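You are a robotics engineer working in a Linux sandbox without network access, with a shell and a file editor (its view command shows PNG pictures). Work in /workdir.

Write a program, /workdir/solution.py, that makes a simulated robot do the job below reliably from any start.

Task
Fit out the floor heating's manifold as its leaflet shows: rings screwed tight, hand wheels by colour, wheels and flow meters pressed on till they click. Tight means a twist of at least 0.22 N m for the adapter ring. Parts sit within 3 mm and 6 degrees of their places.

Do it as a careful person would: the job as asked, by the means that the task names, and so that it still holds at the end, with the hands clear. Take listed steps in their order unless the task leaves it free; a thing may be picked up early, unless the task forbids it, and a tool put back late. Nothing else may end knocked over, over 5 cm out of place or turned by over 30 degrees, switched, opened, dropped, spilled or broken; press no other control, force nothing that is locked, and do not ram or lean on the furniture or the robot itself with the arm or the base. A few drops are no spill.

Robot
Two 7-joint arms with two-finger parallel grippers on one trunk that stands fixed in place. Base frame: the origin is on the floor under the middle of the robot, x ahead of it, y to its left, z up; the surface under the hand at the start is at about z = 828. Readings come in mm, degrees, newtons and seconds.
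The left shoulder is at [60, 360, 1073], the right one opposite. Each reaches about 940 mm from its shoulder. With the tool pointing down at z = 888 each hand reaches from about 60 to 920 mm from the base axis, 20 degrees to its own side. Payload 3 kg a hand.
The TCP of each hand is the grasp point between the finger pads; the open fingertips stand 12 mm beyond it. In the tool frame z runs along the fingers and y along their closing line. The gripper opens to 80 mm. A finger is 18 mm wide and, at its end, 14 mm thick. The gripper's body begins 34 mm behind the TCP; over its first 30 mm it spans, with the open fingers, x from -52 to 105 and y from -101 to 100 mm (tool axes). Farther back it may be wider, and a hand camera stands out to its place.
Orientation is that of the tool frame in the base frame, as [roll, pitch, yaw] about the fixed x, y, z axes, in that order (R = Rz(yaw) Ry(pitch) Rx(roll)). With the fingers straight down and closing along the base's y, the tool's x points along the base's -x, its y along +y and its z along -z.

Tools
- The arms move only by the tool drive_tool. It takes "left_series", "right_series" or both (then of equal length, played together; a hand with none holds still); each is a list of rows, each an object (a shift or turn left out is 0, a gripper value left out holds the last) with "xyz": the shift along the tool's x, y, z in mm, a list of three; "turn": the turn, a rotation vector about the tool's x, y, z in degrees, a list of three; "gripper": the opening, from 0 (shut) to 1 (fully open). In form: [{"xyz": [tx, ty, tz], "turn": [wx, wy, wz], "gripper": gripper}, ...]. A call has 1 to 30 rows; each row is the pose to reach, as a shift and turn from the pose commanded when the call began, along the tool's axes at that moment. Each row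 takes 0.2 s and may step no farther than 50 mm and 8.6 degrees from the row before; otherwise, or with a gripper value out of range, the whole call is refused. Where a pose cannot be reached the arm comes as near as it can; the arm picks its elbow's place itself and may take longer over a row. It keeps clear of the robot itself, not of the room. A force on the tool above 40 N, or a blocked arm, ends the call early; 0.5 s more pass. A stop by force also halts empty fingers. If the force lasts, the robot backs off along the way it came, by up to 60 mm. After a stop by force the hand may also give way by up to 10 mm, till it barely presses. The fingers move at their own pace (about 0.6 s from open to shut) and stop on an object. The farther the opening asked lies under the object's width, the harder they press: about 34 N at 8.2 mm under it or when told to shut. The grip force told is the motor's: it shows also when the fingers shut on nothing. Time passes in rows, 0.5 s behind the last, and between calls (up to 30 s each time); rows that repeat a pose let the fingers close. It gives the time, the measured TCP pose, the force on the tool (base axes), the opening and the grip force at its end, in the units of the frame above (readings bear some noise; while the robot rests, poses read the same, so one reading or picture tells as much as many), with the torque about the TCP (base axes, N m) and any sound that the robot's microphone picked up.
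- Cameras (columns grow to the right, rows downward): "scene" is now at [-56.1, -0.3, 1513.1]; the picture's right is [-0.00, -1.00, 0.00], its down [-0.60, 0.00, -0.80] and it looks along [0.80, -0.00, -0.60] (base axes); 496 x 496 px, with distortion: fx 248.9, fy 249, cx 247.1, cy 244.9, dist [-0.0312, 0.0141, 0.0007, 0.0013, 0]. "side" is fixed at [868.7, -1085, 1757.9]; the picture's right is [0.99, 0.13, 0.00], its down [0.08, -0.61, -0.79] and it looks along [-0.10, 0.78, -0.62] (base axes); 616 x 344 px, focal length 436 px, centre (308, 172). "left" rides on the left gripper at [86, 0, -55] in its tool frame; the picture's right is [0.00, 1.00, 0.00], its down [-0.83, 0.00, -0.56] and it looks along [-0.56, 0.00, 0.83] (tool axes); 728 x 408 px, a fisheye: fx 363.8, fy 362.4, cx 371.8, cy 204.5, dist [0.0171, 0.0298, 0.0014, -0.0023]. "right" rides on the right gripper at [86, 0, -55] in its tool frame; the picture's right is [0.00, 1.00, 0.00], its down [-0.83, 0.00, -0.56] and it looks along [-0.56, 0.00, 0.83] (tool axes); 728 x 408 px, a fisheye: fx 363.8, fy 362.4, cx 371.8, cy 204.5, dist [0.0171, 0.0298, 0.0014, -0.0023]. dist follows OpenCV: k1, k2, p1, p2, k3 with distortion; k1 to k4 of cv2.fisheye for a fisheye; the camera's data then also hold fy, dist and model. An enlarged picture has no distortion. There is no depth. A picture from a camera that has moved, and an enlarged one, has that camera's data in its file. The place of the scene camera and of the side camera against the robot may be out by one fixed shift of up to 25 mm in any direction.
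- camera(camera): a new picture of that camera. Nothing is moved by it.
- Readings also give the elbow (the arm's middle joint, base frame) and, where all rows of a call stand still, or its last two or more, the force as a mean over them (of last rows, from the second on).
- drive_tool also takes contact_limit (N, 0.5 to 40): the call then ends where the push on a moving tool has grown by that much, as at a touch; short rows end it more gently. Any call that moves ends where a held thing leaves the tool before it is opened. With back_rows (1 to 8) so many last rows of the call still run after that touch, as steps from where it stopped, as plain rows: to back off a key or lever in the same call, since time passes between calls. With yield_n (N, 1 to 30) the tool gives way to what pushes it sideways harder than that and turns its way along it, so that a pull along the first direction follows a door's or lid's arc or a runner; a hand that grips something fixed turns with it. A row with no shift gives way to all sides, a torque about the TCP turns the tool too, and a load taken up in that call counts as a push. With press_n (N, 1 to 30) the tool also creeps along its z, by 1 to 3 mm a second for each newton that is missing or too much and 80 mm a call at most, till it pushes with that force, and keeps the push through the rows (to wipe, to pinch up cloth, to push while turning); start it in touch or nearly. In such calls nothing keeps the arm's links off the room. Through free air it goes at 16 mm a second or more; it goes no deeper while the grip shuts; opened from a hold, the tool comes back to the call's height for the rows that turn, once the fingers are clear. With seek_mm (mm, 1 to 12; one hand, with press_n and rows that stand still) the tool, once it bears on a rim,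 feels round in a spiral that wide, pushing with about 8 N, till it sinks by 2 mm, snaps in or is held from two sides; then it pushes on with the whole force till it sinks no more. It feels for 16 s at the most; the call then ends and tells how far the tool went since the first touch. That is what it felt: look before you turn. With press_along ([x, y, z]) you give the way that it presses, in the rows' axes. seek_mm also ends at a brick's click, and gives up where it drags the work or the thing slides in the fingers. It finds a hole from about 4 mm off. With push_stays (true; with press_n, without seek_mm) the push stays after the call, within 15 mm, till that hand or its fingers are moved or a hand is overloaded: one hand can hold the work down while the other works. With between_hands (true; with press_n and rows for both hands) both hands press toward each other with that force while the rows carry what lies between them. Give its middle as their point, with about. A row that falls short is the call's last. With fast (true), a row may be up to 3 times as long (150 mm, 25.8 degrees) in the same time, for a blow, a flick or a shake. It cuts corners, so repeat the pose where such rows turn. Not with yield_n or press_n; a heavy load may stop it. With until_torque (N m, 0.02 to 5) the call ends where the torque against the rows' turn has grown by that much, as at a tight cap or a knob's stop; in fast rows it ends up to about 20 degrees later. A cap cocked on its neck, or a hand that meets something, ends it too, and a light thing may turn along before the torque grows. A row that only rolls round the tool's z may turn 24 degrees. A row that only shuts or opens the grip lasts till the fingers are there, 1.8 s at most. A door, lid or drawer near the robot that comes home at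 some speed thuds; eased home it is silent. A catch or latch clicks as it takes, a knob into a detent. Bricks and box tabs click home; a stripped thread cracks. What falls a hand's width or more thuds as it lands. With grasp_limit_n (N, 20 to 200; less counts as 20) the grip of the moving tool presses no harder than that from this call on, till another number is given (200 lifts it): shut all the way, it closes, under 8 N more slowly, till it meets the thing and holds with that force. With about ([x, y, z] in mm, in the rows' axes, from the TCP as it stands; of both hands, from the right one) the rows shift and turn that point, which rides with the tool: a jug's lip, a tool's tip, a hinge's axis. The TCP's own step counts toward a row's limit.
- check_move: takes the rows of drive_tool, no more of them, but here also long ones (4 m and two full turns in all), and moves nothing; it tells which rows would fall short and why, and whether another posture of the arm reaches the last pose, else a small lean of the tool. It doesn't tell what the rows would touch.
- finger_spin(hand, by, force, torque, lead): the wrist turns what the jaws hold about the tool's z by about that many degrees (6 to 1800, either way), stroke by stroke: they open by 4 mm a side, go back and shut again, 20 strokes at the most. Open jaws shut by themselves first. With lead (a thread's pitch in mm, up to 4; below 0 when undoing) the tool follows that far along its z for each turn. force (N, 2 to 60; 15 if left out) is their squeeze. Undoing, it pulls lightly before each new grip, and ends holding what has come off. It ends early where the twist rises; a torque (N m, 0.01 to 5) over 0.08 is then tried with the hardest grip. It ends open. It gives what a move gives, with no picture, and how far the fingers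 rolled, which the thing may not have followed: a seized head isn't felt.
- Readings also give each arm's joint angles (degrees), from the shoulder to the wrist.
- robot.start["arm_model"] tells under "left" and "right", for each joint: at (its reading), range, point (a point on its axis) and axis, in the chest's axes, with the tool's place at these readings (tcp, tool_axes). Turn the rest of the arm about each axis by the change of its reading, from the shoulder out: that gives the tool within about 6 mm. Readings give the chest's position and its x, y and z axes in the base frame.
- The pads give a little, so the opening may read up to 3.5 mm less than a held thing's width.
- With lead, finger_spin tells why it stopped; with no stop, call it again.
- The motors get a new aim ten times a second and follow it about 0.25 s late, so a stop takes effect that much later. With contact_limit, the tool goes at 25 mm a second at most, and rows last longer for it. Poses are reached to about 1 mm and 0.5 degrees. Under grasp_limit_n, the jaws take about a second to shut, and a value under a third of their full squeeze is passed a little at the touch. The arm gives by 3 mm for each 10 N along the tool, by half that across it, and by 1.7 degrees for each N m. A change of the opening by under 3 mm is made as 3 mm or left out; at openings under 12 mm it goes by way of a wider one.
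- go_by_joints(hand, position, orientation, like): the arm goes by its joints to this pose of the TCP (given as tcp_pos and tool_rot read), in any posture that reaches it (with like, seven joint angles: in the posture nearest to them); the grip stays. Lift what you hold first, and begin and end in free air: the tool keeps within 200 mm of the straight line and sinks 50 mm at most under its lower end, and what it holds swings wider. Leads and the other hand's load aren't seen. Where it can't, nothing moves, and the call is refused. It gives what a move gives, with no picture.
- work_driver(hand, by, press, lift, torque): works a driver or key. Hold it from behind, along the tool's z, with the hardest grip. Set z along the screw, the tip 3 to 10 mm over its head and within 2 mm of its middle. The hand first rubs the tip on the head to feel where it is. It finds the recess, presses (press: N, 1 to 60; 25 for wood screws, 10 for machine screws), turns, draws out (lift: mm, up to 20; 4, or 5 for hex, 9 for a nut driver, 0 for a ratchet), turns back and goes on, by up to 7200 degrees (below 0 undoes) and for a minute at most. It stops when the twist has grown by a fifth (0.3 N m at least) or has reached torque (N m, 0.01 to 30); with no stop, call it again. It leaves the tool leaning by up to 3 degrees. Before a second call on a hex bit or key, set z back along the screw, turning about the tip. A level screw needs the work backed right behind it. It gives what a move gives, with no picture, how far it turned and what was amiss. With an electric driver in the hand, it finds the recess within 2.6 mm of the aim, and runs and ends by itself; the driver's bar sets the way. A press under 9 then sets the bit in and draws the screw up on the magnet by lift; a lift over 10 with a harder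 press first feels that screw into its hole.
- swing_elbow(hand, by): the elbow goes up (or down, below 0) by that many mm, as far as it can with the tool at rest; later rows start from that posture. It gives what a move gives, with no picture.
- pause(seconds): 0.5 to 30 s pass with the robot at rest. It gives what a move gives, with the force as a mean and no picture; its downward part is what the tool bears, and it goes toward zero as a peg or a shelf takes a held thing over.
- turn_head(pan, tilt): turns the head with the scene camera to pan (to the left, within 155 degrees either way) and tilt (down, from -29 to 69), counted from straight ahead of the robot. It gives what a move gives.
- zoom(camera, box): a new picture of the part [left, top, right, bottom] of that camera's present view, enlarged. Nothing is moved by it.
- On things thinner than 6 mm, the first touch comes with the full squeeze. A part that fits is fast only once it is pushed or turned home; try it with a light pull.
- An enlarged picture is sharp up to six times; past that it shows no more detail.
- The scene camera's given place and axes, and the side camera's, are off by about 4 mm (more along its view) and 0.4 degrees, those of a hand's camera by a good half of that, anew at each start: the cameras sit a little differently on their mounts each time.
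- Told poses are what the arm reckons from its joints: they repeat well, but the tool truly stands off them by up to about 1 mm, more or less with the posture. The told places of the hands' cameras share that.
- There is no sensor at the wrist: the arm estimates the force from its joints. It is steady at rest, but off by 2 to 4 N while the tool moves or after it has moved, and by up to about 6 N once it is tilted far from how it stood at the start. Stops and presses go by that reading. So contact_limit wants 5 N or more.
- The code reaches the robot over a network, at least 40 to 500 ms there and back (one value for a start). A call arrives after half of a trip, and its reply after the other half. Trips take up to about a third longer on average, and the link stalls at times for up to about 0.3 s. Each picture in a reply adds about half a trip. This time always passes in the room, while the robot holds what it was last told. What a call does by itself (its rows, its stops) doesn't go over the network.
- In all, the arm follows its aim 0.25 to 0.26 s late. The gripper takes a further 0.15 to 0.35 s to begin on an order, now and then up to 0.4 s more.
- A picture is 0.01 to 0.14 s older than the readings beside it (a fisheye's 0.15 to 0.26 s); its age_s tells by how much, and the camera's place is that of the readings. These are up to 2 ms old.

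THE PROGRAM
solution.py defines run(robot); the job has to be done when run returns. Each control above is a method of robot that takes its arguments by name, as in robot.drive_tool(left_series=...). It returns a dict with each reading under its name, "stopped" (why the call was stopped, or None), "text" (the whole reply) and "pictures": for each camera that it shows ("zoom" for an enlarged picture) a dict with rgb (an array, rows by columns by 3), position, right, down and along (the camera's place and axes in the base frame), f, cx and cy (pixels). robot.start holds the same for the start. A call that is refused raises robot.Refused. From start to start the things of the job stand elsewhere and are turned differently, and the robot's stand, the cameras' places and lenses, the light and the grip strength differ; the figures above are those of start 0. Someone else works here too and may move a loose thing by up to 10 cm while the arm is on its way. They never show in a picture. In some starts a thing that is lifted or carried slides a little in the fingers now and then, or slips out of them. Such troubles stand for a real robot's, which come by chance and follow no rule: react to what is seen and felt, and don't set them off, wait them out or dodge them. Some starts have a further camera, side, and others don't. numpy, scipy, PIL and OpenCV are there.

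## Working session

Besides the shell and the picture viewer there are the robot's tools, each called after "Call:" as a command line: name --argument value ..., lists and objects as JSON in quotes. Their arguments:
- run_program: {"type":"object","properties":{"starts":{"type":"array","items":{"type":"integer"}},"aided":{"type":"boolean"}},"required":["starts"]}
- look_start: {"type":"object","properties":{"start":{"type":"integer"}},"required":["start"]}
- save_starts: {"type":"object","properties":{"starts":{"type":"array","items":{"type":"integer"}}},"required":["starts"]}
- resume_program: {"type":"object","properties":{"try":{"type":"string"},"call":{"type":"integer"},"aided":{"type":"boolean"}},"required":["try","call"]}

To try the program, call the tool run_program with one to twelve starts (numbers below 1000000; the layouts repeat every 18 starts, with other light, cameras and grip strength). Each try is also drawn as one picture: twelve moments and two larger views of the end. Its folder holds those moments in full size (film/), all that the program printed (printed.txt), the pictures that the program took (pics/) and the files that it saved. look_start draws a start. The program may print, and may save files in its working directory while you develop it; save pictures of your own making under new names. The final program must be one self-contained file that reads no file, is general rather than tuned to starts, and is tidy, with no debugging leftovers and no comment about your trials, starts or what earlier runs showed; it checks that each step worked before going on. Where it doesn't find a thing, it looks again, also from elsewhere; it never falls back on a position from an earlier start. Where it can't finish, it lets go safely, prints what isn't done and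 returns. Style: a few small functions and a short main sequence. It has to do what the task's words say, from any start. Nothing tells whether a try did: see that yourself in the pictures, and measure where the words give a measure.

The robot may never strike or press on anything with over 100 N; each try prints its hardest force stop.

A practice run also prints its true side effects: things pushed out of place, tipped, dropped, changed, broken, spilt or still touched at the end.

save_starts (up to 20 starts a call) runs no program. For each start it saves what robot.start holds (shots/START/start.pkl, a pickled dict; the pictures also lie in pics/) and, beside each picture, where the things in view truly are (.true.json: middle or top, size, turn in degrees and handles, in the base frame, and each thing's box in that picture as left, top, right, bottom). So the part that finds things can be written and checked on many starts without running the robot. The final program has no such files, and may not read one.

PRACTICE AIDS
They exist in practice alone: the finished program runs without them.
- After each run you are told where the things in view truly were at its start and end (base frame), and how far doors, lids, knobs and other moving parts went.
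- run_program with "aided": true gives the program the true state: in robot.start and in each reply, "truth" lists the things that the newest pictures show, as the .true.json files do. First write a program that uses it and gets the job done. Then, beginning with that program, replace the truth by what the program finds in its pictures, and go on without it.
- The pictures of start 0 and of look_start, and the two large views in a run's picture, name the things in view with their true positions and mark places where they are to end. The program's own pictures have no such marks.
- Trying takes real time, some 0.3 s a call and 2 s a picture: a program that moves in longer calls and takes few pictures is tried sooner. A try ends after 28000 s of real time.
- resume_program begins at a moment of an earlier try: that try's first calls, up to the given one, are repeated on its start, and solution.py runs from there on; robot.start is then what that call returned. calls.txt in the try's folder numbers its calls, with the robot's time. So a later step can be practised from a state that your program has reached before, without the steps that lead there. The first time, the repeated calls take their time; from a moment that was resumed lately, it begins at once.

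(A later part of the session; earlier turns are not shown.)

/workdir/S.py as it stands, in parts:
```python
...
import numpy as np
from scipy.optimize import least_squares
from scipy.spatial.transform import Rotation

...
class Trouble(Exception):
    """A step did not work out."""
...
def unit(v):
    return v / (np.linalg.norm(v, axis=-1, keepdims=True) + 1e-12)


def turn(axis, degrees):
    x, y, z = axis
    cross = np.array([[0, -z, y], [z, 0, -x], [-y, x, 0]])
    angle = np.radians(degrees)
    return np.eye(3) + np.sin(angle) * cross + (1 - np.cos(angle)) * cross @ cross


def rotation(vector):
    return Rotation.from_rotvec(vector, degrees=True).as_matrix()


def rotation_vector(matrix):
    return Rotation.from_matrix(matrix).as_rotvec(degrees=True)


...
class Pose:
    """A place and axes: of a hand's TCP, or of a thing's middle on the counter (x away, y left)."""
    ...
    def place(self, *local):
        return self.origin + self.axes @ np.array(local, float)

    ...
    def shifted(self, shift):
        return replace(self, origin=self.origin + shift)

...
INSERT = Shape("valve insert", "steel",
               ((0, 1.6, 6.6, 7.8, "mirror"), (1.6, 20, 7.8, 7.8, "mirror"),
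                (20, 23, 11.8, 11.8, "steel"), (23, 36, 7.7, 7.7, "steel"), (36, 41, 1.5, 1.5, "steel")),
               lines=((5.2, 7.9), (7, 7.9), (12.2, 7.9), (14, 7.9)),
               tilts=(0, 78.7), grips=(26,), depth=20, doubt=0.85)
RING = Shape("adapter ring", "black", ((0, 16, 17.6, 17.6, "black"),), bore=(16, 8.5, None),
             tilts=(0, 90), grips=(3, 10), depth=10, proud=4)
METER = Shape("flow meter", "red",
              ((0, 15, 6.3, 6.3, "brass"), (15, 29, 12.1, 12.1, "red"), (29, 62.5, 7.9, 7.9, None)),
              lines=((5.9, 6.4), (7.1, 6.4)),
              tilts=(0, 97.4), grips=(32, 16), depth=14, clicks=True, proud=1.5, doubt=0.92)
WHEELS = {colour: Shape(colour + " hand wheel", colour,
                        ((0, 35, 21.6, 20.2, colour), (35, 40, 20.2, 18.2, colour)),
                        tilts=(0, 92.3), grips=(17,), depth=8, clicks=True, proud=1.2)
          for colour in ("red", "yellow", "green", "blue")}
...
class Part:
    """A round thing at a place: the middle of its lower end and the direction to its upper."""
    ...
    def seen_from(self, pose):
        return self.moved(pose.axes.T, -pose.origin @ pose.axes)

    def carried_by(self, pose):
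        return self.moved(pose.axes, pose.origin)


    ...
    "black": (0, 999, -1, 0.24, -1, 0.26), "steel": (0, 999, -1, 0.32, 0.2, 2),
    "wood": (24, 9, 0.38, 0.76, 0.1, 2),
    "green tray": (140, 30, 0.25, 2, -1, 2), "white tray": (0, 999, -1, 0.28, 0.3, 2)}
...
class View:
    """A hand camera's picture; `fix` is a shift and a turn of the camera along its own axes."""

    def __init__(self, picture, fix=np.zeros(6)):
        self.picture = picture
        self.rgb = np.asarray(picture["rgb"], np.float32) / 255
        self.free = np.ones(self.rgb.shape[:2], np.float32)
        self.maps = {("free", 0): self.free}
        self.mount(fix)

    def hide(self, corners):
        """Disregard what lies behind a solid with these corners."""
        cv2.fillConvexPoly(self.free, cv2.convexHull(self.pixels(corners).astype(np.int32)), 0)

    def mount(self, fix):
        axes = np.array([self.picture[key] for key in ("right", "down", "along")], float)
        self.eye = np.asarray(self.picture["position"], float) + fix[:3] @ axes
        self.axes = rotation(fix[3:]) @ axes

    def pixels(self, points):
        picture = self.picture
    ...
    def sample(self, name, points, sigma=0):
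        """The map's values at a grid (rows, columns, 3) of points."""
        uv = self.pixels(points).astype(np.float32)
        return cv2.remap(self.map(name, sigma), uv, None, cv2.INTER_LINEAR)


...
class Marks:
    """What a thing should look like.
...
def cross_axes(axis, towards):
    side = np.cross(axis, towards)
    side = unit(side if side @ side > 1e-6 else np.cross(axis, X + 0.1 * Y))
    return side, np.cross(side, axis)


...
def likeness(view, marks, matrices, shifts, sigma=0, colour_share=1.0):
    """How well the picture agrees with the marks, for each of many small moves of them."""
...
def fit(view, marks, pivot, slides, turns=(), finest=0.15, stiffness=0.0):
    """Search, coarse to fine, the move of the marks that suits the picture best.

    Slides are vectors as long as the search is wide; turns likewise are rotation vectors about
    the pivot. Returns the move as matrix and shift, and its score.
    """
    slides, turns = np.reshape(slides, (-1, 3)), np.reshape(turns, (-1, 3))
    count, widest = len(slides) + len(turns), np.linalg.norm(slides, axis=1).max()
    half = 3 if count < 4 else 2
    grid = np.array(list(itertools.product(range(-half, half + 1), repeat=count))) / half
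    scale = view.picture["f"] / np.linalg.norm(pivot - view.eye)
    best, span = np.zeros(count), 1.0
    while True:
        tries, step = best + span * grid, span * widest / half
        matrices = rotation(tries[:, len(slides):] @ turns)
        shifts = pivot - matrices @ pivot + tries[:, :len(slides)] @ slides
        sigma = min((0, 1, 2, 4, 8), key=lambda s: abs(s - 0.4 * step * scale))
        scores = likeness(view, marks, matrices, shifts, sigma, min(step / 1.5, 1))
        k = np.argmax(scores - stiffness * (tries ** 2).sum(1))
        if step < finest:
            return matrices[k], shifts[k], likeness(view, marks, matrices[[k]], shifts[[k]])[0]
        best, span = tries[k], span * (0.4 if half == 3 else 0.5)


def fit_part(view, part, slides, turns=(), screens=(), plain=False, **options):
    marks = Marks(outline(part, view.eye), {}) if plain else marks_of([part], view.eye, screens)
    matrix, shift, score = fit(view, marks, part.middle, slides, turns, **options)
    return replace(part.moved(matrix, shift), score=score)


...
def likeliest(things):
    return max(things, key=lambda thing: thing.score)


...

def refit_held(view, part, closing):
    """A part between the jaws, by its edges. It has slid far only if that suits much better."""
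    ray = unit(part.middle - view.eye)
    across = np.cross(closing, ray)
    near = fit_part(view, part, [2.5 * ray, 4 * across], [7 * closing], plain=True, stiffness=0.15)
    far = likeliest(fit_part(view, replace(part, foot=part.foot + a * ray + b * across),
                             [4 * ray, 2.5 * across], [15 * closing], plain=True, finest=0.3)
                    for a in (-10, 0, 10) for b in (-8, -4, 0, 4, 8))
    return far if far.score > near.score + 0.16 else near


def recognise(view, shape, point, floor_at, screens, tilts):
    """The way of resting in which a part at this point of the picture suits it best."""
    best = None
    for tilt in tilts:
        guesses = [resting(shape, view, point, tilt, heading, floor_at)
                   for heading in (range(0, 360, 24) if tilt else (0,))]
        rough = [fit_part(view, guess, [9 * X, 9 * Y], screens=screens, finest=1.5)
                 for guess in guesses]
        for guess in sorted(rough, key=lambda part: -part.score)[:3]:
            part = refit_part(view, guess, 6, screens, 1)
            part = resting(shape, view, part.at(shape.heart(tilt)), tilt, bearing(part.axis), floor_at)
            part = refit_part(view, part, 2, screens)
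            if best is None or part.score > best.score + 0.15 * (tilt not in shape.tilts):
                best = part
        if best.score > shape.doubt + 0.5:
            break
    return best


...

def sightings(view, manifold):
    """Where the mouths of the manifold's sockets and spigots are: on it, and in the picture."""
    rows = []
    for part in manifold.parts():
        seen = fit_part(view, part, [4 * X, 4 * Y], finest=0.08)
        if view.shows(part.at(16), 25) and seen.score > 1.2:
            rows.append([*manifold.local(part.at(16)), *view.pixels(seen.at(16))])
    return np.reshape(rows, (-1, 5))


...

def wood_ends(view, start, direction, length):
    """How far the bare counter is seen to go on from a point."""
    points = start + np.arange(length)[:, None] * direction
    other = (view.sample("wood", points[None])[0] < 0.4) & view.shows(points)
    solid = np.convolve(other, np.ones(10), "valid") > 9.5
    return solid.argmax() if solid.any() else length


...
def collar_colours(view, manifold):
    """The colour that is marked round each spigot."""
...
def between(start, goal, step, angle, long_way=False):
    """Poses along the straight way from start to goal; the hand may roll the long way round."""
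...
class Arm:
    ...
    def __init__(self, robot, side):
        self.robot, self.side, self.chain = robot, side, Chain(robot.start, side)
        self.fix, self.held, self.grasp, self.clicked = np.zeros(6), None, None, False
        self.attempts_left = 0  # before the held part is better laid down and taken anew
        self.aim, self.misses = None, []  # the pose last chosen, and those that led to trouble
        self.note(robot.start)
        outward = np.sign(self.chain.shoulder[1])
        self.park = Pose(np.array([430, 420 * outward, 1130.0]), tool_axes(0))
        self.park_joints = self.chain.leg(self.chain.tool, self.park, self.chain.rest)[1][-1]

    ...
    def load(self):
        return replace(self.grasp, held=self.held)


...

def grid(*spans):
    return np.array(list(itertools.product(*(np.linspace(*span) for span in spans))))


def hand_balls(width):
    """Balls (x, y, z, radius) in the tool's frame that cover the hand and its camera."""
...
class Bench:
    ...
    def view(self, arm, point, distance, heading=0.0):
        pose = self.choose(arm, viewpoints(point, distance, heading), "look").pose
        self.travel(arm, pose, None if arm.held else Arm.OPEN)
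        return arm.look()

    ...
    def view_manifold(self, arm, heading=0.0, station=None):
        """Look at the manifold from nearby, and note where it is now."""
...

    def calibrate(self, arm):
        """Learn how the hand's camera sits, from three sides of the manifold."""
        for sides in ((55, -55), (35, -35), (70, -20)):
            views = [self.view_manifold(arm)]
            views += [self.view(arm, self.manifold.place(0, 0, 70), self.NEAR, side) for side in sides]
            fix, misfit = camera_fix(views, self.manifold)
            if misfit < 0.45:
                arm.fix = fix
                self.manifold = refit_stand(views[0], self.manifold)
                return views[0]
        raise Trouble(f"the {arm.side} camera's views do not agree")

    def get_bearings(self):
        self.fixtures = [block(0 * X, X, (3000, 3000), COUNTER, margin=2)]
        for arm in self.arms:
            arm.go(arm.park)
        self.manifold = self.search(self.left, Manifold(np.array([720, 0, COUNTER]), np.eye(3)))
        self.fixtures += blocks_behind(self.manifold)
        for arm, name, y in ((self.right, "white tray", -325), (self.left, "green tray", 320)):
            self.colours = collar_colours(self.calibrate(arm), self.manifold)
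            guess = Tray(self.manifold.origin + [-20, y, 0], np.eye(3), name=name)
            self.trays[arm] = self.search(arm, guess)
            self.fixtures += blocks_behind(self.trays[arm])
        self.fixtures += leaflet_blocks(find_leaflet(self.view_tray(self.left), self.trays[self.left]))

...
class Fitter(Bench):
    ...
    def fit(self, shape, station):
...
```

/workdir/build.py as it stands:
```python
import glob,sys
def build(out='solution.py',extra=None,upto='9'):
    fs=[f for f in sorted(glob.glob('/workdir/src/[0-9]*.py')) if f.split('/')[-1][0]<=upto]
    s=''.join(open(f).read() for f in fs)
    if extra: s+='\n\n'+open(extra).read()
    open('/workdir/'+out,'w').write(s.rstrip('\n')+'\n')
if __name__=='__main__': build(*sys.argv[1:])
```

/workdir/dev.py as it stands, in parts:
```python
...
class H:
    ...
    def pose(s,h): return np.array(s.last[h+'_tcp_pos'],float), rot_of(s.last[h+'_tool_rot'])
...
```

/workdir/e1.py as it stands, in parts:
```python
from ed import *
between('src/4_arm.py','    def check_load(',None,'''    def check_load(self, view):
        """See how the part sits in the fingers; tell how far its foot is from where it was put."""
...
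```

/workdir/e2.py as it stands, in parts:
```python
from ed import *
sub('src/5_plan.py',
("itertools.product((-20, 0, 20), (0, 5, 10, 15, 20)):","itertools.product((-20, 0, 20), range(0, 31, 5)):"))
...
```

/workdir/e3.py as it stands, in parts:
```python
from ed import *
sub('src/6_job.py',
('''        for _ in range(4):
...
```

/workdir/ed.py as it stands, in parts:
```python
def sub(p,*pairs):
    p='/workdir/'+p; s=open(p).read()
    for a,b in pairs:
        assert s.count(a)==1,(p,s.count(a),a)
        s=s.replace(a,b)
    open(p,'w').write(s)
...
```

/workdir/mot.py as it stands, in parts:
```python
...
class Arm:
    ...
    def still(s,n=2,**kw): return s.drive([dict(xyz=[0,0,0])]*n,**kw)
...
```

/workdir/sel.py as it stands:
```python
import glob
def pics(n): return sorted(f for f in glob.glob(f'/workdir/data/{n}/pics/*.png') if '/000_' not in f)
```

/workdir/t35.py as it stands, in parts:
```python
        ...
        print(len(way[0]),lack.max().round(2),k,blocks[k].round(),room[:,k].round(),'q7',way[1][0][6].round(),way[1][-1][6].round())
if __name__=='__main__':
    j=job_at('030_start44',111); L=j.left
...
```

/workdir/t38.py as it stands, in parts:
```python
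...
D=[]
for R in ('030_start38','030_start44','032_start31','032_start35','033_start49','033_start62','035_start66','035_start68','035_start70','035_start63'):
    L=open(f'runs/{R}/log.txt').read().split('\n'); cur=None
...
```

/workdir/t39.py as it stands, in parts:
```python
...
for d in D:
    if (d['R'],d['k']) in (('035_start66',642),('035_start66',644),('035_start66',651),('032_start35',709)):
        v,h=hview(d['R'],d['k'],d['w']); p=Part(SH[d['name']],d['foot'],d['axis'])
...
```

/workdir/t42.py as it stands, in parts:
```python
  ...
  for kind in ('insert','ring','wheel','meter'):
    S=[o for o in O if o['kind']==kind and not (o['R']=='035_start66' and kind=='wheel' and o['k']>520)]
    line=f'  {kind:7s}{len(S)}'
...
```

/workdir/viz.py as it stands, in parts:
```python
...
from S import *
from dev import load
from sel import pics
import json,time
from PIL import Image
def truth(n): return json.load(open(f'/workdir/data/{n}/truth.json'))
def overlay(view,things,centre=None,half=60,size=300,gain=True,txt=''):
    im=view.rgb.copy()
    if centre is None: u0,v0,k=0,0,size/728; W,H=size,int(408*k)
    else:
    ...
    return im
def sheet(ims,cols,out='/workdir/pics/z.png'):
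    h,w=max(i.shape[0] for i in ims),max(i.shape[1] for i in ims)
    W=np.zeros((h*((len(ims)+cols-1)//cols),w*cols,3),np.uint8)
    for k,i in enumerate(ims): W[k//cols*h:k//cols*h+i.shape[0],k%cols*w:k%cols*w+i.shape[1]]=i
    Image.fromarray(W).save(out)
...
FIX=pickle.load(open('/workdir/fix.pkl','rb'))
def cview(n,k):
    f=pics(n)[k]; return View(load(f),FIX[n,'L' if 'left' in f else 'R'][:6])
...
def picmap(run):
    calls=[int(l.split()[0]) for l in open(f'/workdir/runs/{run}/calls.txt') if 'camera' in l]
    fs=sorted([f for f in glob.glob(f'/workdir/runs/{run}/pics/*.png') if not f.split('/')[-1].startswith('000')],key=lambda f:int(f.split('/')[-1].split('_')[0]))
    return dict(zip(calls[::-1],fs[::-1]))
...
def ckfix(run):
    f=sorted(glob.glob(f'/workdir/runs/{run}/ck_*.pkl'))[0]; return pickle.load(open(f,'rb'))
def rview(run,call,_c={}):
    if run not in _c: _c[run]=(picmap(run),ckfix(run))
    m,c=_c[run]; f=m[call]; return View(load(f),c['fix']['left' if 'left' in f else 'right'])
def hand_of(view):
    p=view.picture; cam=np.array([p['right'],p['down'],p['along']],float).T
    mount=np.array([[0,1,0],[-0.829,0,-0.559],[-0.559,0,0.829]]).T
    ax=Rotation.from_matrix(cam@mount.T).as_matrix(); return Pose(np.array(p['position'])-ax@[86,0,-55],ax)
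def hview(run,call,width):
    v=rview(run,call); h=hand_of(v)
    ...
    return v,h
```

```bash
cd /workdir && cat > t43.py <<'EOF'
from viz import *
import os
MOUNT=np.array([[0,1,0],[-0.8268,0,-0.5625],[-0.5625,0,0.8268]]).T
def hand(view):
    p=view.picture; cam=np.array([p['right'],p['down'],p['along']],float).T
    ax=Rotation.from_matrix(cam@MOUNT.T).as_matrix(); return Pose(np.array(p['position'])-ax@[85.6,0,-54.9],ax)
def views():
    for n in range(18):
        for k in (2,3): 
            f=pics(n)[k]; yield f'{n}/{k}',cview(n,k),FIX[n,'L' if 'left' in f else 'R'][:6]
    for R in ('030_start38','030_start44','032_start31','032_start35','033_start49','033_start62','035_start66','035_start68','035_start70','035_start63'):
        m=picmap(R); c=ckfix(R)
        for side in ('left','right'):
            k=[k for k in sorted(m) if side in m[k]][0]; yield f'{R}/{side}',rview(R,k),c['fix'][side]
if __name__=='__main__':
    Y_,Z_=np.meshgrid(np.arange(-8,28,.1),np.arange(16,-30,-.1)); acc=[]
    for name,v,fix in views():
        h=hand(v); v.maps['g',0]=v.rgb.mean(2)
        for s in (-1,1):
            P=h.origin+np.stack([np.full_like(Y_,9),s*(40+Y_),Z_],-1)@h.axes.T
            acc.append(v.sample('g',P))
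    A=np.array(acc); im=np.hstack([np.median(A[0::2],0),np.median(A[1::2],0),np.median(A,0)])
    im=(np.clip(im*1.5,0,1)**.7*255).astype(np.uint8); im=np.dstack([im]*3)
    for y in range(-5,28,5): im[::4,720+(y+8)*10]=(255,255,0)
    for z in range(15,-30,-5): im[(16-z)*10,720::4]=(255,255,0); cv2.putText(im,str(z),(722,(16-z)*10),0,.4,(255,0,0))
    Image.fromarray(im).save('pics/z.png')
EOF
python3 t43.py
```

```text
(no output)
```

View /workdir/pics/z.png

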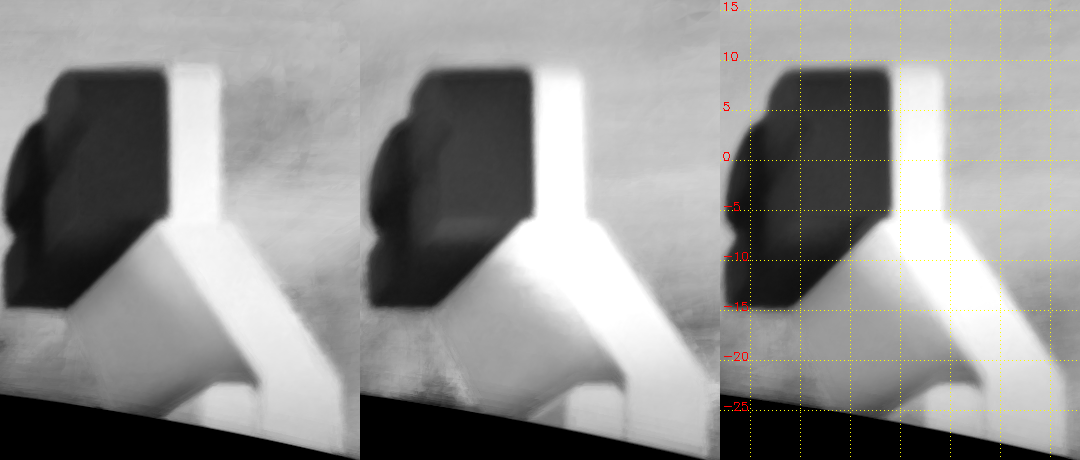

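```bash
cd /workdir && cat > t44.py <<'EOF'
from t43 import *
RIMS=(((1,9),(8,9)),((9.05,8),(9.05,-5)),((14.2,8),(14.2,-5)),((7.5,-6.8),(0.3,-13.9)))
def camera_fix2(view,pose,width=80):
    edges,spots=[],[]
    for sign in (-1,1):
        at=lambda y,z: pose.place(9,sign*(width/2+y),z)
        for a,b in RIMS:
            edges+=[[*p,*unit(at(*b)-at(*a))] for p in np.linspace(at(*a),at(*b),12)]
        spots+=[[*at(y,z),w/12] for z in (-3,2,7) for y,w in ((2,1),(7,1),(11.6,-2))]
    matrix,shift,score=fit(view,Marks(np.array(edges),{'bore':np.array(spots)}),view.eye,7*view.axes,[view.axes[2]],finest=.04)
    eye=(view.eye-shift)@matrix
    return np.r_[view.axes@(eye-view.eye),-view.axes@rotation_vector(matrix)],score
if __name__=='__main__':
    E=[];F={}
    for name,v,fix in views():
        v.mount(np.zeros(6)); h=hand(v); f,s=camera_fix2(v,h); F[name]=f
        P=np.array([h.origin,h.place(0,0,100)])
        v.mount(fix); a=v.pixels(P); v.mount(f); b=v.pixels(P); e=((a-b)*np.linalg.norm(P-v.eye,axis=1)[:,None]/364).ravel()
        E.append([*e,f[2]-fix[2],f[5]-fix[5],s,*f[[0,1,2,5]]])
        if name[0]=='0' and len(name)>5 or s<.8: print(name,fix,f,round(s,2),e)
    E=np.array(E); print(E.mean(0),E.std(0),E.min(0),E.max(0),sep='\n'); pickle.dump(F,open('fix2.pkl','wb'))
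EOF
python3 t44.py
```

```text
030_start38/left [-0.31  2.83 -1.5   0.11  0.09 -0.  ] [-0.57  2.73 -1.64 -0.   -0.   -0.07] 1.65 [-0.16 -0.23  0.04 -0.45]
030_start38/right [-2.29  0.69  4.85  0.2   0.04 -0.1 ] [-0.14 -0.38  0.46 -0.   -0.   -0.2 ] 1.14 [ 2.33  0.43  2.36 -2.11]
030_start44/left [-2.34 -1.81 -2.55  0.03  0.01 -0.14] [-3.47 -1.42 -2.41  0.   -0.   -0.91] 1.91 [-1.72  0.31 -0.88  0.35]
030_start44/right [ 0.97  0.26 -7.1  -0.14 -0.08  0.02] [ 0.71 -0.09 -6.7  -0.    0.   -0.26] 2.27 [-0.61 -0.21 -0.44  0.14]
032_start31/left [-0.32  2.47  2.92  0.07 -0.03 -0.02] [-1.72  1.72  3.53  0.    0.   -0.97] 1.95 [-2.14 -1.01 -1.19 -0.86]
032_start31/right [-0.29  1.72 -1.88 -0.17  0.18  0.05] [-1.04  0.98 -2.   -0.    0.    0.07] 2.46 [-0.45 -0.34 -0.19 -0.22]
032_start35/left [-1.63  1.67  3.3   0.14 -0.09 -0.19] [-1.06  2.29  2.41 -0.   -0.    0.51] 2.01 [0.92 0.66 0.07 0.07]
032_start35/right [ 1.88 -0.52  1.09 -0.14 -0.15  0.18] [ 3.5  -0.01  0.14  0.    0.    0.73] 1.7 [1.78 1.15 0.98 0.87]
033_start49/left [ 1.2   0.33 -0.14  0.06 -0.28 -0.08] [-0.1   1.51 -1.56  0.   -0.   -1.37] 1.9 [-2.71  1.56 -1.78  0.86]
033_start49/right [ 1.43  2.27  2.4  -0.25 -0.05  0.06] [ 0.11  1.61  1.7   0.   -0.   -1.01] 2.03 [-2.2   0.09 -1.16  0.03]
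033_start62/left [ 1.75 -1.96  0.81  0.03 -0.14  0.02] [ 0.03 -1.5   1.37  0.   -0.   -0.95] 1.78 [-2.72  0.13 -1.89  0.4 ]
033_start62/right [ 1.44 -3.02  3.35  0.05 -0.03  0.21] [ 0.79 -1.51  2.62  0.   -0.   -0.29] 2.2 [-1.11  1.6  -0.63  1.29]
035_start66/left [ 0.54 -0.72 -2.71  0.11 -0.4  -0.  ] [ 0.85 -0.19 -2.24 -0.    0.   -0.01] 2.35 [-0.37  0.1  -0.93  0.21]
035_start66/right [-1.8   0.4  -0.11  0.01  0.03 -0.  ] [-3.45 -0.05 -0.05  0.    0.   -1.05] 1.98 [-2.4  -0.37 -1.25 -0.41]
035_start68/left [4.71 0.37 1.4  0.4  0.07 0.02] [ 2.73  1.84  2.76 -0.   -0.    0.07] 2.16 [-1.81  0.11 -1.76  0.38]
035_start68/right [-0.2   0.53  1.27  0.06  0.02  0.08] [ 0.17  0.82  0.03  0.   -0.   -0.26] 2.35 [ 0.17  0.65  0.52 -0.02]
035_start70/left [ 0.49 -0.99  2.37 -0.04 -0.04 -0.36] [ 1.77 -1.73  3.25  0.    0.    1.48] 1.82 [ 2.63 -0.92  0.67 -0.51]
035_start70/right [ 0.18 -0.47 -1.53 -0.05 -0.06 -0.23] [ 0.36 -0.36 -1.04  0.   -0.   -0.01] 2.35 [ 0.24 -0.01 -0.07  0.3 ]
035_start63/left [ 2.44 -1.48  1.38  0.31 -0.23  0.38] [ 2.13 -0.97  1.91  0.    0.   -0.26] 2.2 [-1.15 -0.31 -0.83 -0.4 ]
035_start63/right [ 1.84  2.74 -3.19  0.01 -0.05 -0.08] [ 1.67  2.74 -3.04 -0.   -0.    0.01] 2.0 [-0.21 -0.07 -0.37 -0.01]
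[-0.28  0.26 -0.31  0.02 -0.4  -0.06  1.99  0.11  0.38  0.03 -0.03]
[1.3  0.56 0.84 0.61 1.16 0.64 0.29 1.63 1.34 2.71 0.56]
[-3.37 -1.01 -2.83 -2.11 -5.49 -1.29  1.14 -3.58 -2.72 -6.7  -1.37]
[2.68 1.6  2.36 1.29 1.36 1.84 2.46 4.46 3.28 9.03 1.48]/workdir/S.py:467: RuntimeWarning: divide by zero encountered in scalar divide
  scale = view.picture["f"] / np.linalg.norm(pivot - view.eye)
```

```bash
cd /workdir && sed -i 's/view.eye,7\*view.axes,\[view.axes\[2\]\],finest=.04/pose.origin,7*np.array([*cross_axes(ray,-pose.axes[:,2]),ray]),finest=.04/; s/^    edges,spots=\[\],\[\]/    edges,spots,ray=[],[],unit(pose.origin-view.eye)/' t44.py && python3 t44.py && cat > t45.py <<'EOF'
from t43 import *
SH={s.name:s for s in (INSERT,RING,METER,*WHEELS.values())}
D=pickle.load(open('held_all.pkl','rb')); F=pickle.load(open('fix2.pkl','rb')); res={}
for d in D[::2]:
    if d['name']=='flow meter' or np.linalg.norm(d['d'])>2.5: continue
    side='left' if d['name'] in ('valve insert','adapter ring') else 'right'; row=[]
    for new in (0,1):
        v,h0=hview(d['R'],d['k'],d['w']); h=hand(v)
        if new: v.mount(F[d['R']+'/'+side])
        p=Part(SH[d['name']],d['foot'],d['axis']).seen_from(h0).carried_by(h); y=h.axes[:,1]; ray=unit(p.middle-v.eye); ac=np.cross(y,ray)
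        s=fit_part(v,p,[3*y,3*ac],plain=True,finest=.05); e=s.foot-p.foot; row+=[e@y,e@ac,s.score]
    res.setdefault((d['R'],side),[]).append(row)
M=[]
for k,r in res.items(): print(k,len(r),np.median(r,0)); M.append(np.median(r,0))
print(np.mean(M,0),np.std(M,0))
EOF
python3 t45.py
```

```text
030_start38/left [-0.31  2.83 -1.5   0.11  0.09 -0.  ] [-0.5   2.75 -1.66  0.    0.    0.  ] 1.65 [-0.04 -0.22  0.09 -0.44]
030_start38/right [-2.29  0.69  4.85  0.2   0.04 -0.1 ] [-2.58 -4.63  0.3   0.    0.    0.  ] 0.77 [-0.02 -3.43 -0.14 -6.34]
030_start44/left [-2.34 -1.81 -2.55  0.03  0.01 -0.14] [-2.42 -0.93 -3.35  0.    0.    0.  ] 2.26 [ 0.06  1.07 -0.06  0.71]
030_start44/right [ 0.97  0.26 -7.1  -0.14 -0.08  0.02] [ 0.93 -0.04 -6.68  0.    0.    0.  ] 2.32 [-0.2  -0.17 -0.29  0.19]
032_start31/left [-0.32  2.47  2.92  0.07 -0.03 -0.02] [-0.67  2.17  2.79  0.    0.    0.  ] 2.39 [-0.4  -0.36 -0.45 -0.53]
032_start31/right [-0.29  1.72 -1.88 -0.17  0.18  0.05] [-1.08  0.99 -1.97  0.    0.    0.  ] 2.46 [-0.54 -0.34 -0.21 -0.21]
032_start35/left [-1.63  1.67  3.3   0.14 -0.09 -0.19] [-1.44  2.21  2.43  0.    0.    0.  ] 2.04 [ 0.19  0.59 -0.14  0.01]
032_start35/right [ 1.88 -0.52  1.09 -0.14 -0.15  0.18] [ 2.62 -0.59  0.91  0.    0.    0.  ] 2.08 [0.37 0.25 0.32 0.33]
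033_start49/left [ 1.2   0.33 -0.14  0.06 -0.28 -0.08] [ 1.38  0.71 -0.4   0.    0.    0.  ] 2.36 [-0.24  0.36 -0.72  0.18]
033_start49/right [ 1.43  2.27  2.4  -0.25 -0.05  0.06] [1.18 2.19 0.91 0.   0.   0.  ] 2.45 [-0.42  0.94 -0.42  0.53]
033_start62/left [ 1.75 -1.96  0.81  0.03 -0.14  0.02] [ 1.11 -1.02  0.6   0.    0.    0.  ] 2.22 [-0.91  0.89 -1.06  0.82]
033_start62/right [ 1.44 -3.02  3.35  0.05 -0.03  0.21] [ 0.99 -1.48  2.7   0.    0.    0.  ] 2.17 [-0.67  1.59 -0.49  1.32]
035_start66/left [ 0.54 -0.72 -2.71  0.11 -0.4  -0.  ] [ 0.87 -0.2  -2.22  0.    0.    0.  ] 2.35 [-0.33  0.08 -0.9   0.21]
035_start66/right [-1.8   0.4  -0.11  0.01  0.03 -0.  ] [-2.27  0.36 -1.01  0.    0.    0.  ] 2.36 [-0.41  0.29 -0.37 -0.16]
035_start68/left [4.71 0.37 1.4  0.4  0.07 0.02] [2.67 1.87 2.74 0.   0.   0.  ] 2.17 [-1.92  0.15 -1.8   0.41]
035_start68/right [-0.2   0.53  1.27  0.06  0.02  0.08] [0.37 0.83 0.04 0.   0.   0.  ] 2.34 [ 0.57  0.65  0.65 -0.02]
035_start70/left [ 0.49 -0.99  2.37 -0.04 -0.04 -0.36] [ 0.17 -1.1   2.26  0.    0.    0.  ] 2.18 [-0.14  0.01 -0.55 -0.01]
035_start70/right [ 0.18 -0.47 -1.53 -0.05 -0.06 -0.23] [ 0.37 -0.36 -1.06  0.    0.    0.  ] 2.35 [ 0.27  0.   -0.05  0.3 ]
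035_start63/left [ 2.44 -1.48  1.38  0.31 -0.23  0.38] [ 2.36 -0.97  1.93  0.    0.    0.  ] 2.26 [-0.72 -0.31 -0.67 -0.39]
035_start63/right [ 1.84  2.74 -3.19  0.01 -0.05 -0.08] [ 1.67  2.76 -3.04  0.    0.    0.  ] 2.0 [-0.21 -0.04 -0.36  0.02]
[-0.28  0.18 -0.33  0.   -0.27 -0.03  2.11  0.09  0.36  0.17  0.  ]
[0.37 0.64 0.36 0.93 0.76 0.21 0.28 1.42 1.44 2.62 0.  ]
[-1.92 -3.43 -1.8  -6.34 -4.55 -0.77  0.77 -3.36 -4.63 -6.68  0.  ]
[0.57 1.59 0.65 1.32 1.34 0.36 2.46 3.18 3.28 9.34 0.  ]
('030_start38', 'left') 12 [-0.03 -0.47  0.66  0.03 -0.24  0.66]
('030_start38', 'right') 4 [0.23 0.13 0.53 0.83 1.65 0.29]
('030_start44', 'left') 8 [-0.    0.19  0.69  0.03 -0.73  0.69]
('032_start31', 'left') 5 [ 0.51 -0.77  0.62  0.2  -0.37  0.61]
('032_start35', 'left') 8 [-0.13 -0.11  0.62  0.01 -0.51  0.61]
('032_start35', 'right') 4 [-0.53 -0.78  0.56 -0.03 -1.01  0.56]
('033_start49', 'left') 7 [ 0.31 -0.44  0.59  0.01 -0.81  0.59]
('033_start49', 'right') 4 [ 0.45 -0.08  0.58 -0.06 -0.87  0.59]
('033_start62', 'left') 8 [ 0.89 -0.14  0.7   0.   -1.04  0.7 ]
('035_start66', 'left') 8 [ 0.17  0.01  0.73 -0.28 -0.2   0.72]
('035_start66', 'right') 3 [ 0.69 -0.46  0.56  0.16 -0.7   0.61]
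('035_start68', 'left') 9 [ 1.54  0.03  0.68 -0.12 -0.54  0.58]
('035_start68', 'right') 4 [-0.49 -0.35  0.67  0.14 -1.05  0.57]
('035_start70', 'left') 3 [ 0.24 -0.6   0.69  0.06 -0.56  0.7 ]
('035_start63', 'left') 8 [ 0.51 -0.18  0.72 -0.19 -0.13  0.72]
('035_start63', 'right') 4 [ 0.29 -0.41  0.69  0.1  -0.38  0.69]
[ 0.29 -0.28  0.64  0.06 -0.47  0.62] [0.49 0.29 0.06 0.23 0.62 0.1 ]
```

```bash
cd /workdir && python3 -c "
from t44 import *
R='030_start38'; m=picmap(R); ks=[k for k in sorted(m) if 'right' in m[k]][:6]; ims=[]
for k in ks:
    v=rview(R,k); v.mount(np.zeros(6)); f,s=camera_fix2(v,hand(v)); print(k,f,s); ims.append(overlay(v,[],size=640,gain=False,txt=str(k)))
sheet(ims[:2],2)"
```

```text
7 [-2.58 -4.63  0.3   0.    0.    0.  ] 0.7697668248909354
9 [-2.42  1.04  4.51  0.    0.    0.  ] 1.809261565065483
11 [-2.39  1.02  4.48  0.    0.    0.  ] 1.5790379423155976
13 [-2.37  1.01  4.52  0.    0.    0.  ] 1.7737823028391269
27 [-2.37  1.04  4.53  0.    0.    0.  ] 1.7091606116687803
39 [-2.37  1.07  4.52  0.    0.    0.  ] 1.704930424586364
```

View /workdir/pics/z.png

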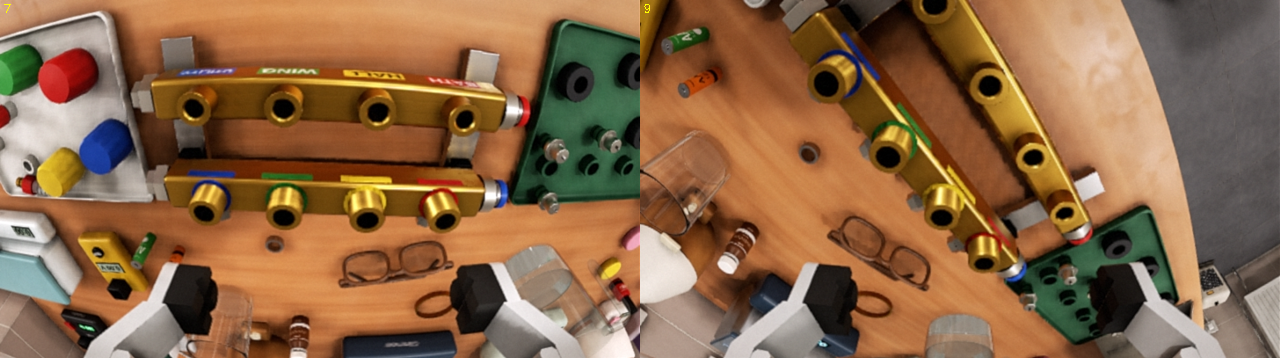

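```bash
cd /workdir && cp -r src src_bak_035 && cat > e4.py <<'EOF'
from ed import *
sub('src/1_base.py',
("from scipy.optimize import least_squares\n",""),
("lines=((5.9, 6.4), (7.1, 6.4)),","lines=((5.9, 6.4), (7.1, 6.4), (36, 7.9), (42, 7.9), (48, 7.9), (54, 7.9)),"))
sub('src/2_vision.py',
('''    """A hand camera's picture; `fix` is a shift and a turn of the camera along its own axes."""

    def __init__(self, picture, fix=np.zeros(6)):
        self.picture = picture
''','''    """A hand camera's picture; `fix` is a shift of the camera along its own axes."""

    def __init__(self, picture, fix=(0, 0, 0)):
        self.picture = picture
        self.axes = np.array([picture[key] for key in ("right", "down", "along")], float)
        self.eye = picture["position"] + fix @ self.axes
'''),
('''        self.mount(fix)
''',''),
('''    def mount(self, fix):
        axes = np.array([self.picture[key] for key in ("right", "down", "along")], float)
        self.eye = np.asarray(self.picture["position"], float) + fix[:3] @ axes
        self.axes = rotation(fix[3:]) @ axes

''',''))
between('src/3_find.py','def refit_held(','def recognise(','''def refit_held(view, part, closing):
    """A part between the jaws, by its edges. It has slid along only if that suits much better."""
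    still, *slid = (fit_part(view, replace(part, foot=part.at(h)), [1.5 * part.axis], plain=True)
                    for h in (0, -12, -9, -6, -4, 4, 7))
    if likeliest(slid).score > still.score + 0.12:
        part = likeliest(slid)
    ray = unit(part.middle - view.eye)
    return fit_part(view, part, [2.5 * ray, 4 * np.cross(closing, ray)], [7 * closing],
                    plain=True, stiffness=0.15)


''')
between('src/3_find.py','def sightings(','def wood_ends(','''def pad_marks(hand, width):
    """The black pads on the grey fingers, as the hand's camera sees them."""
    edges, spots = [], []
    for sign in (-1, 1):
        def at(outward, along):
            return hand.place(9, sign * (width / 2 + outward), along)

        for a, b in ((at(1, 9.3), at(8, 9.3)), (at(9.05, 8), at(9.05, -5)),
                     (at(14.2, 8), at(14.2, -5)), (at(7.5, -6.5), at(0.3, -13.6))):
            edges += [[*point, *unit(b - a)] for point in np.linspace(a, b, 12)]
        spots += [[*at(outward, along), weight / 12] for along in (-3, 2, 7)
                  for outward, weight in ((2, 1), (7, 1), (11.6, -2))]
    return Marks(np.array(edges), {"pad": np.array(spots)})


def camera_fix(picture, hand, width):
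    """How far a hand's camera is off its told place, by its view of the pads; and the likeness."""
    view, fits = View(picture), []
    ray = unit(hand.origin - view.eye)
    axes = np.array([*cross_axes(ray, hand.axes[:, 2]), ray])
    for start in itertools.product((-3, 3), (-3, 3), (-4, 4)) @ axes:
        _, shift, score = fit(view, pad_marks(hand.shifted(start), width), hand.origin, 4 * axes,
                              finest=0.04)
        fits.append((-view.axes @ (start + shift), score))
    return max(fits, key=lambda found: found[1])


''')
sub('src/3_find.py',("in itertools.product((-3, 3), (-3, 3), (-4, 4)) @ axes:","in grid((-3, 3, 2), (-3, 3, 2), (-4, 4, 2)) @ axes:"))
sub('src/5_plan.py',('''def grid(*spans):
    return np.array(list(itertools.product(*(np.linspace(*span) for span in spans))))


''',''))
sub('src/1_base.py',('''def turn(axis, degrees):''','''def grid(*spans):
    return np.array(list(itertools.product(*(np.linspace(*span) for span in spans))))


def turn(axis, degrees):'''))
sub('src/2_vision.py',
('''    grid = np.array(list(itertools.product(range(-half, half + 1), repeat=count))) / half
''','''    offsets = grid(*[(-1, 1, 2 * half + 1)] * count)
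'''),("best + span * grid,","best + span * offsets,"),
('''    "wood": (24, 9, 0.38, 0.76, 0.1, 2),''','''    "wood": (24, 9, 0.38, 0.76, 0.1, 2), "pad": (0, 999, -1, 2, -1, 0.26),'''))
sub('src/4_arm.py',("np.zeros(6), None, None, False","np.zeros(3), None, None, False"))
between('src/6_job.py','    def calibrate(','    def get_bearings(','''    def calibrate(self, arm):
        """Learn how the hand's camera sits on its mount."""
        fixes = []
        for heading in (0, 20, -20, 40, -40):
            view = self.view(arm, self.manifold.place(0, 0, 70), self.NEAR, heading)
            fix, score = camera_fix(view.picture, arm.pose, arm.width)
            fixes += [fix] * (score > 1.4)
            if len(fixes) == 3:
                arm.fix = np.median(fixes, 0)
                return
        raise Trouble(f"the {arm.side} camera does not show the fingers")

''')
sub('src/6_job.py',
('''            self.colours = collar_colours(self.calibrate(arm), self.manifold)
''','''            self.calibrate(arm)
            self.colours = collar_colours(self.view_manifold(arm), self.manifold)
'''),("fixes += [fix] * (score > 1.4)","if score > 1.4:\n                fixes.append(fix)"))
sub('viz.py',("from dev import load\n","""from dev import load
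import S as _S
class View(_S.View):
    def __init__(s,p,fix=np.zeros(3)): super().__init__(p); s.mount(fix)
    def mount(s,fix):
        fix=np.r_[fix,0,0,0]; axes=np.array([s.picture[k] for k in ('right','down','along')],float)
        s.eye=np.asarray(s.picture['position'],float)+fix[:3]@axes; s.axes=rotation(fix[3:6])@axes
"""))
EOF
python3 e4.py && cat > t46.py <<'EOF'
from t43 import *
E=[];F={}
for name,v,fix in views():
    v.mount(np.zeros(6)); h=hand(v); t=time.time(); f,s=camera_fix(v.picture,h,80); F[name]=f; t=time.time()-t
    P=np.array([h.origin,h.place(0,0,100)])
    v.mount(fix); a=v.pixels(P); v.mount(f); b=v.pixels(P); e=((a-b)*np.linalg.norm(P-v.eye,axis=1)[:,None]/364).ravel()
    E.append([*e,f[2]-fix[2],s,*f,t])
E=np.array(E); print(E.mean(0),E.std(0),E.min(0),E.max(0),sep='\n'); pickle.dump(F,open('fix2.pkl','wb'))
EOF
python3 t46.py; python3 t45.py | tail -1
```

```text
[-0.28 -0.   -0.33 -0.02  0.05  2.39  0.09  0.31  0.48  0.1 ]
[0.37 0.42 0.36 0.36 0.5  0.07 1.42 1.28 2.69 0.  ]
[-1.9  -0.61 -1.78 -0.66 -1.25  2.17 -3.35 -1.76 -6.46  0.1 ]
[0.56 1.41 0.64 1.25 1.61 2.5  3.18 3.13 9.55 0.11]
[ 0.29 -0.28  0.64  0.01 -0.37  0.63] [0.49 0.29 0.06 0.14 0.33 0.06]
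```

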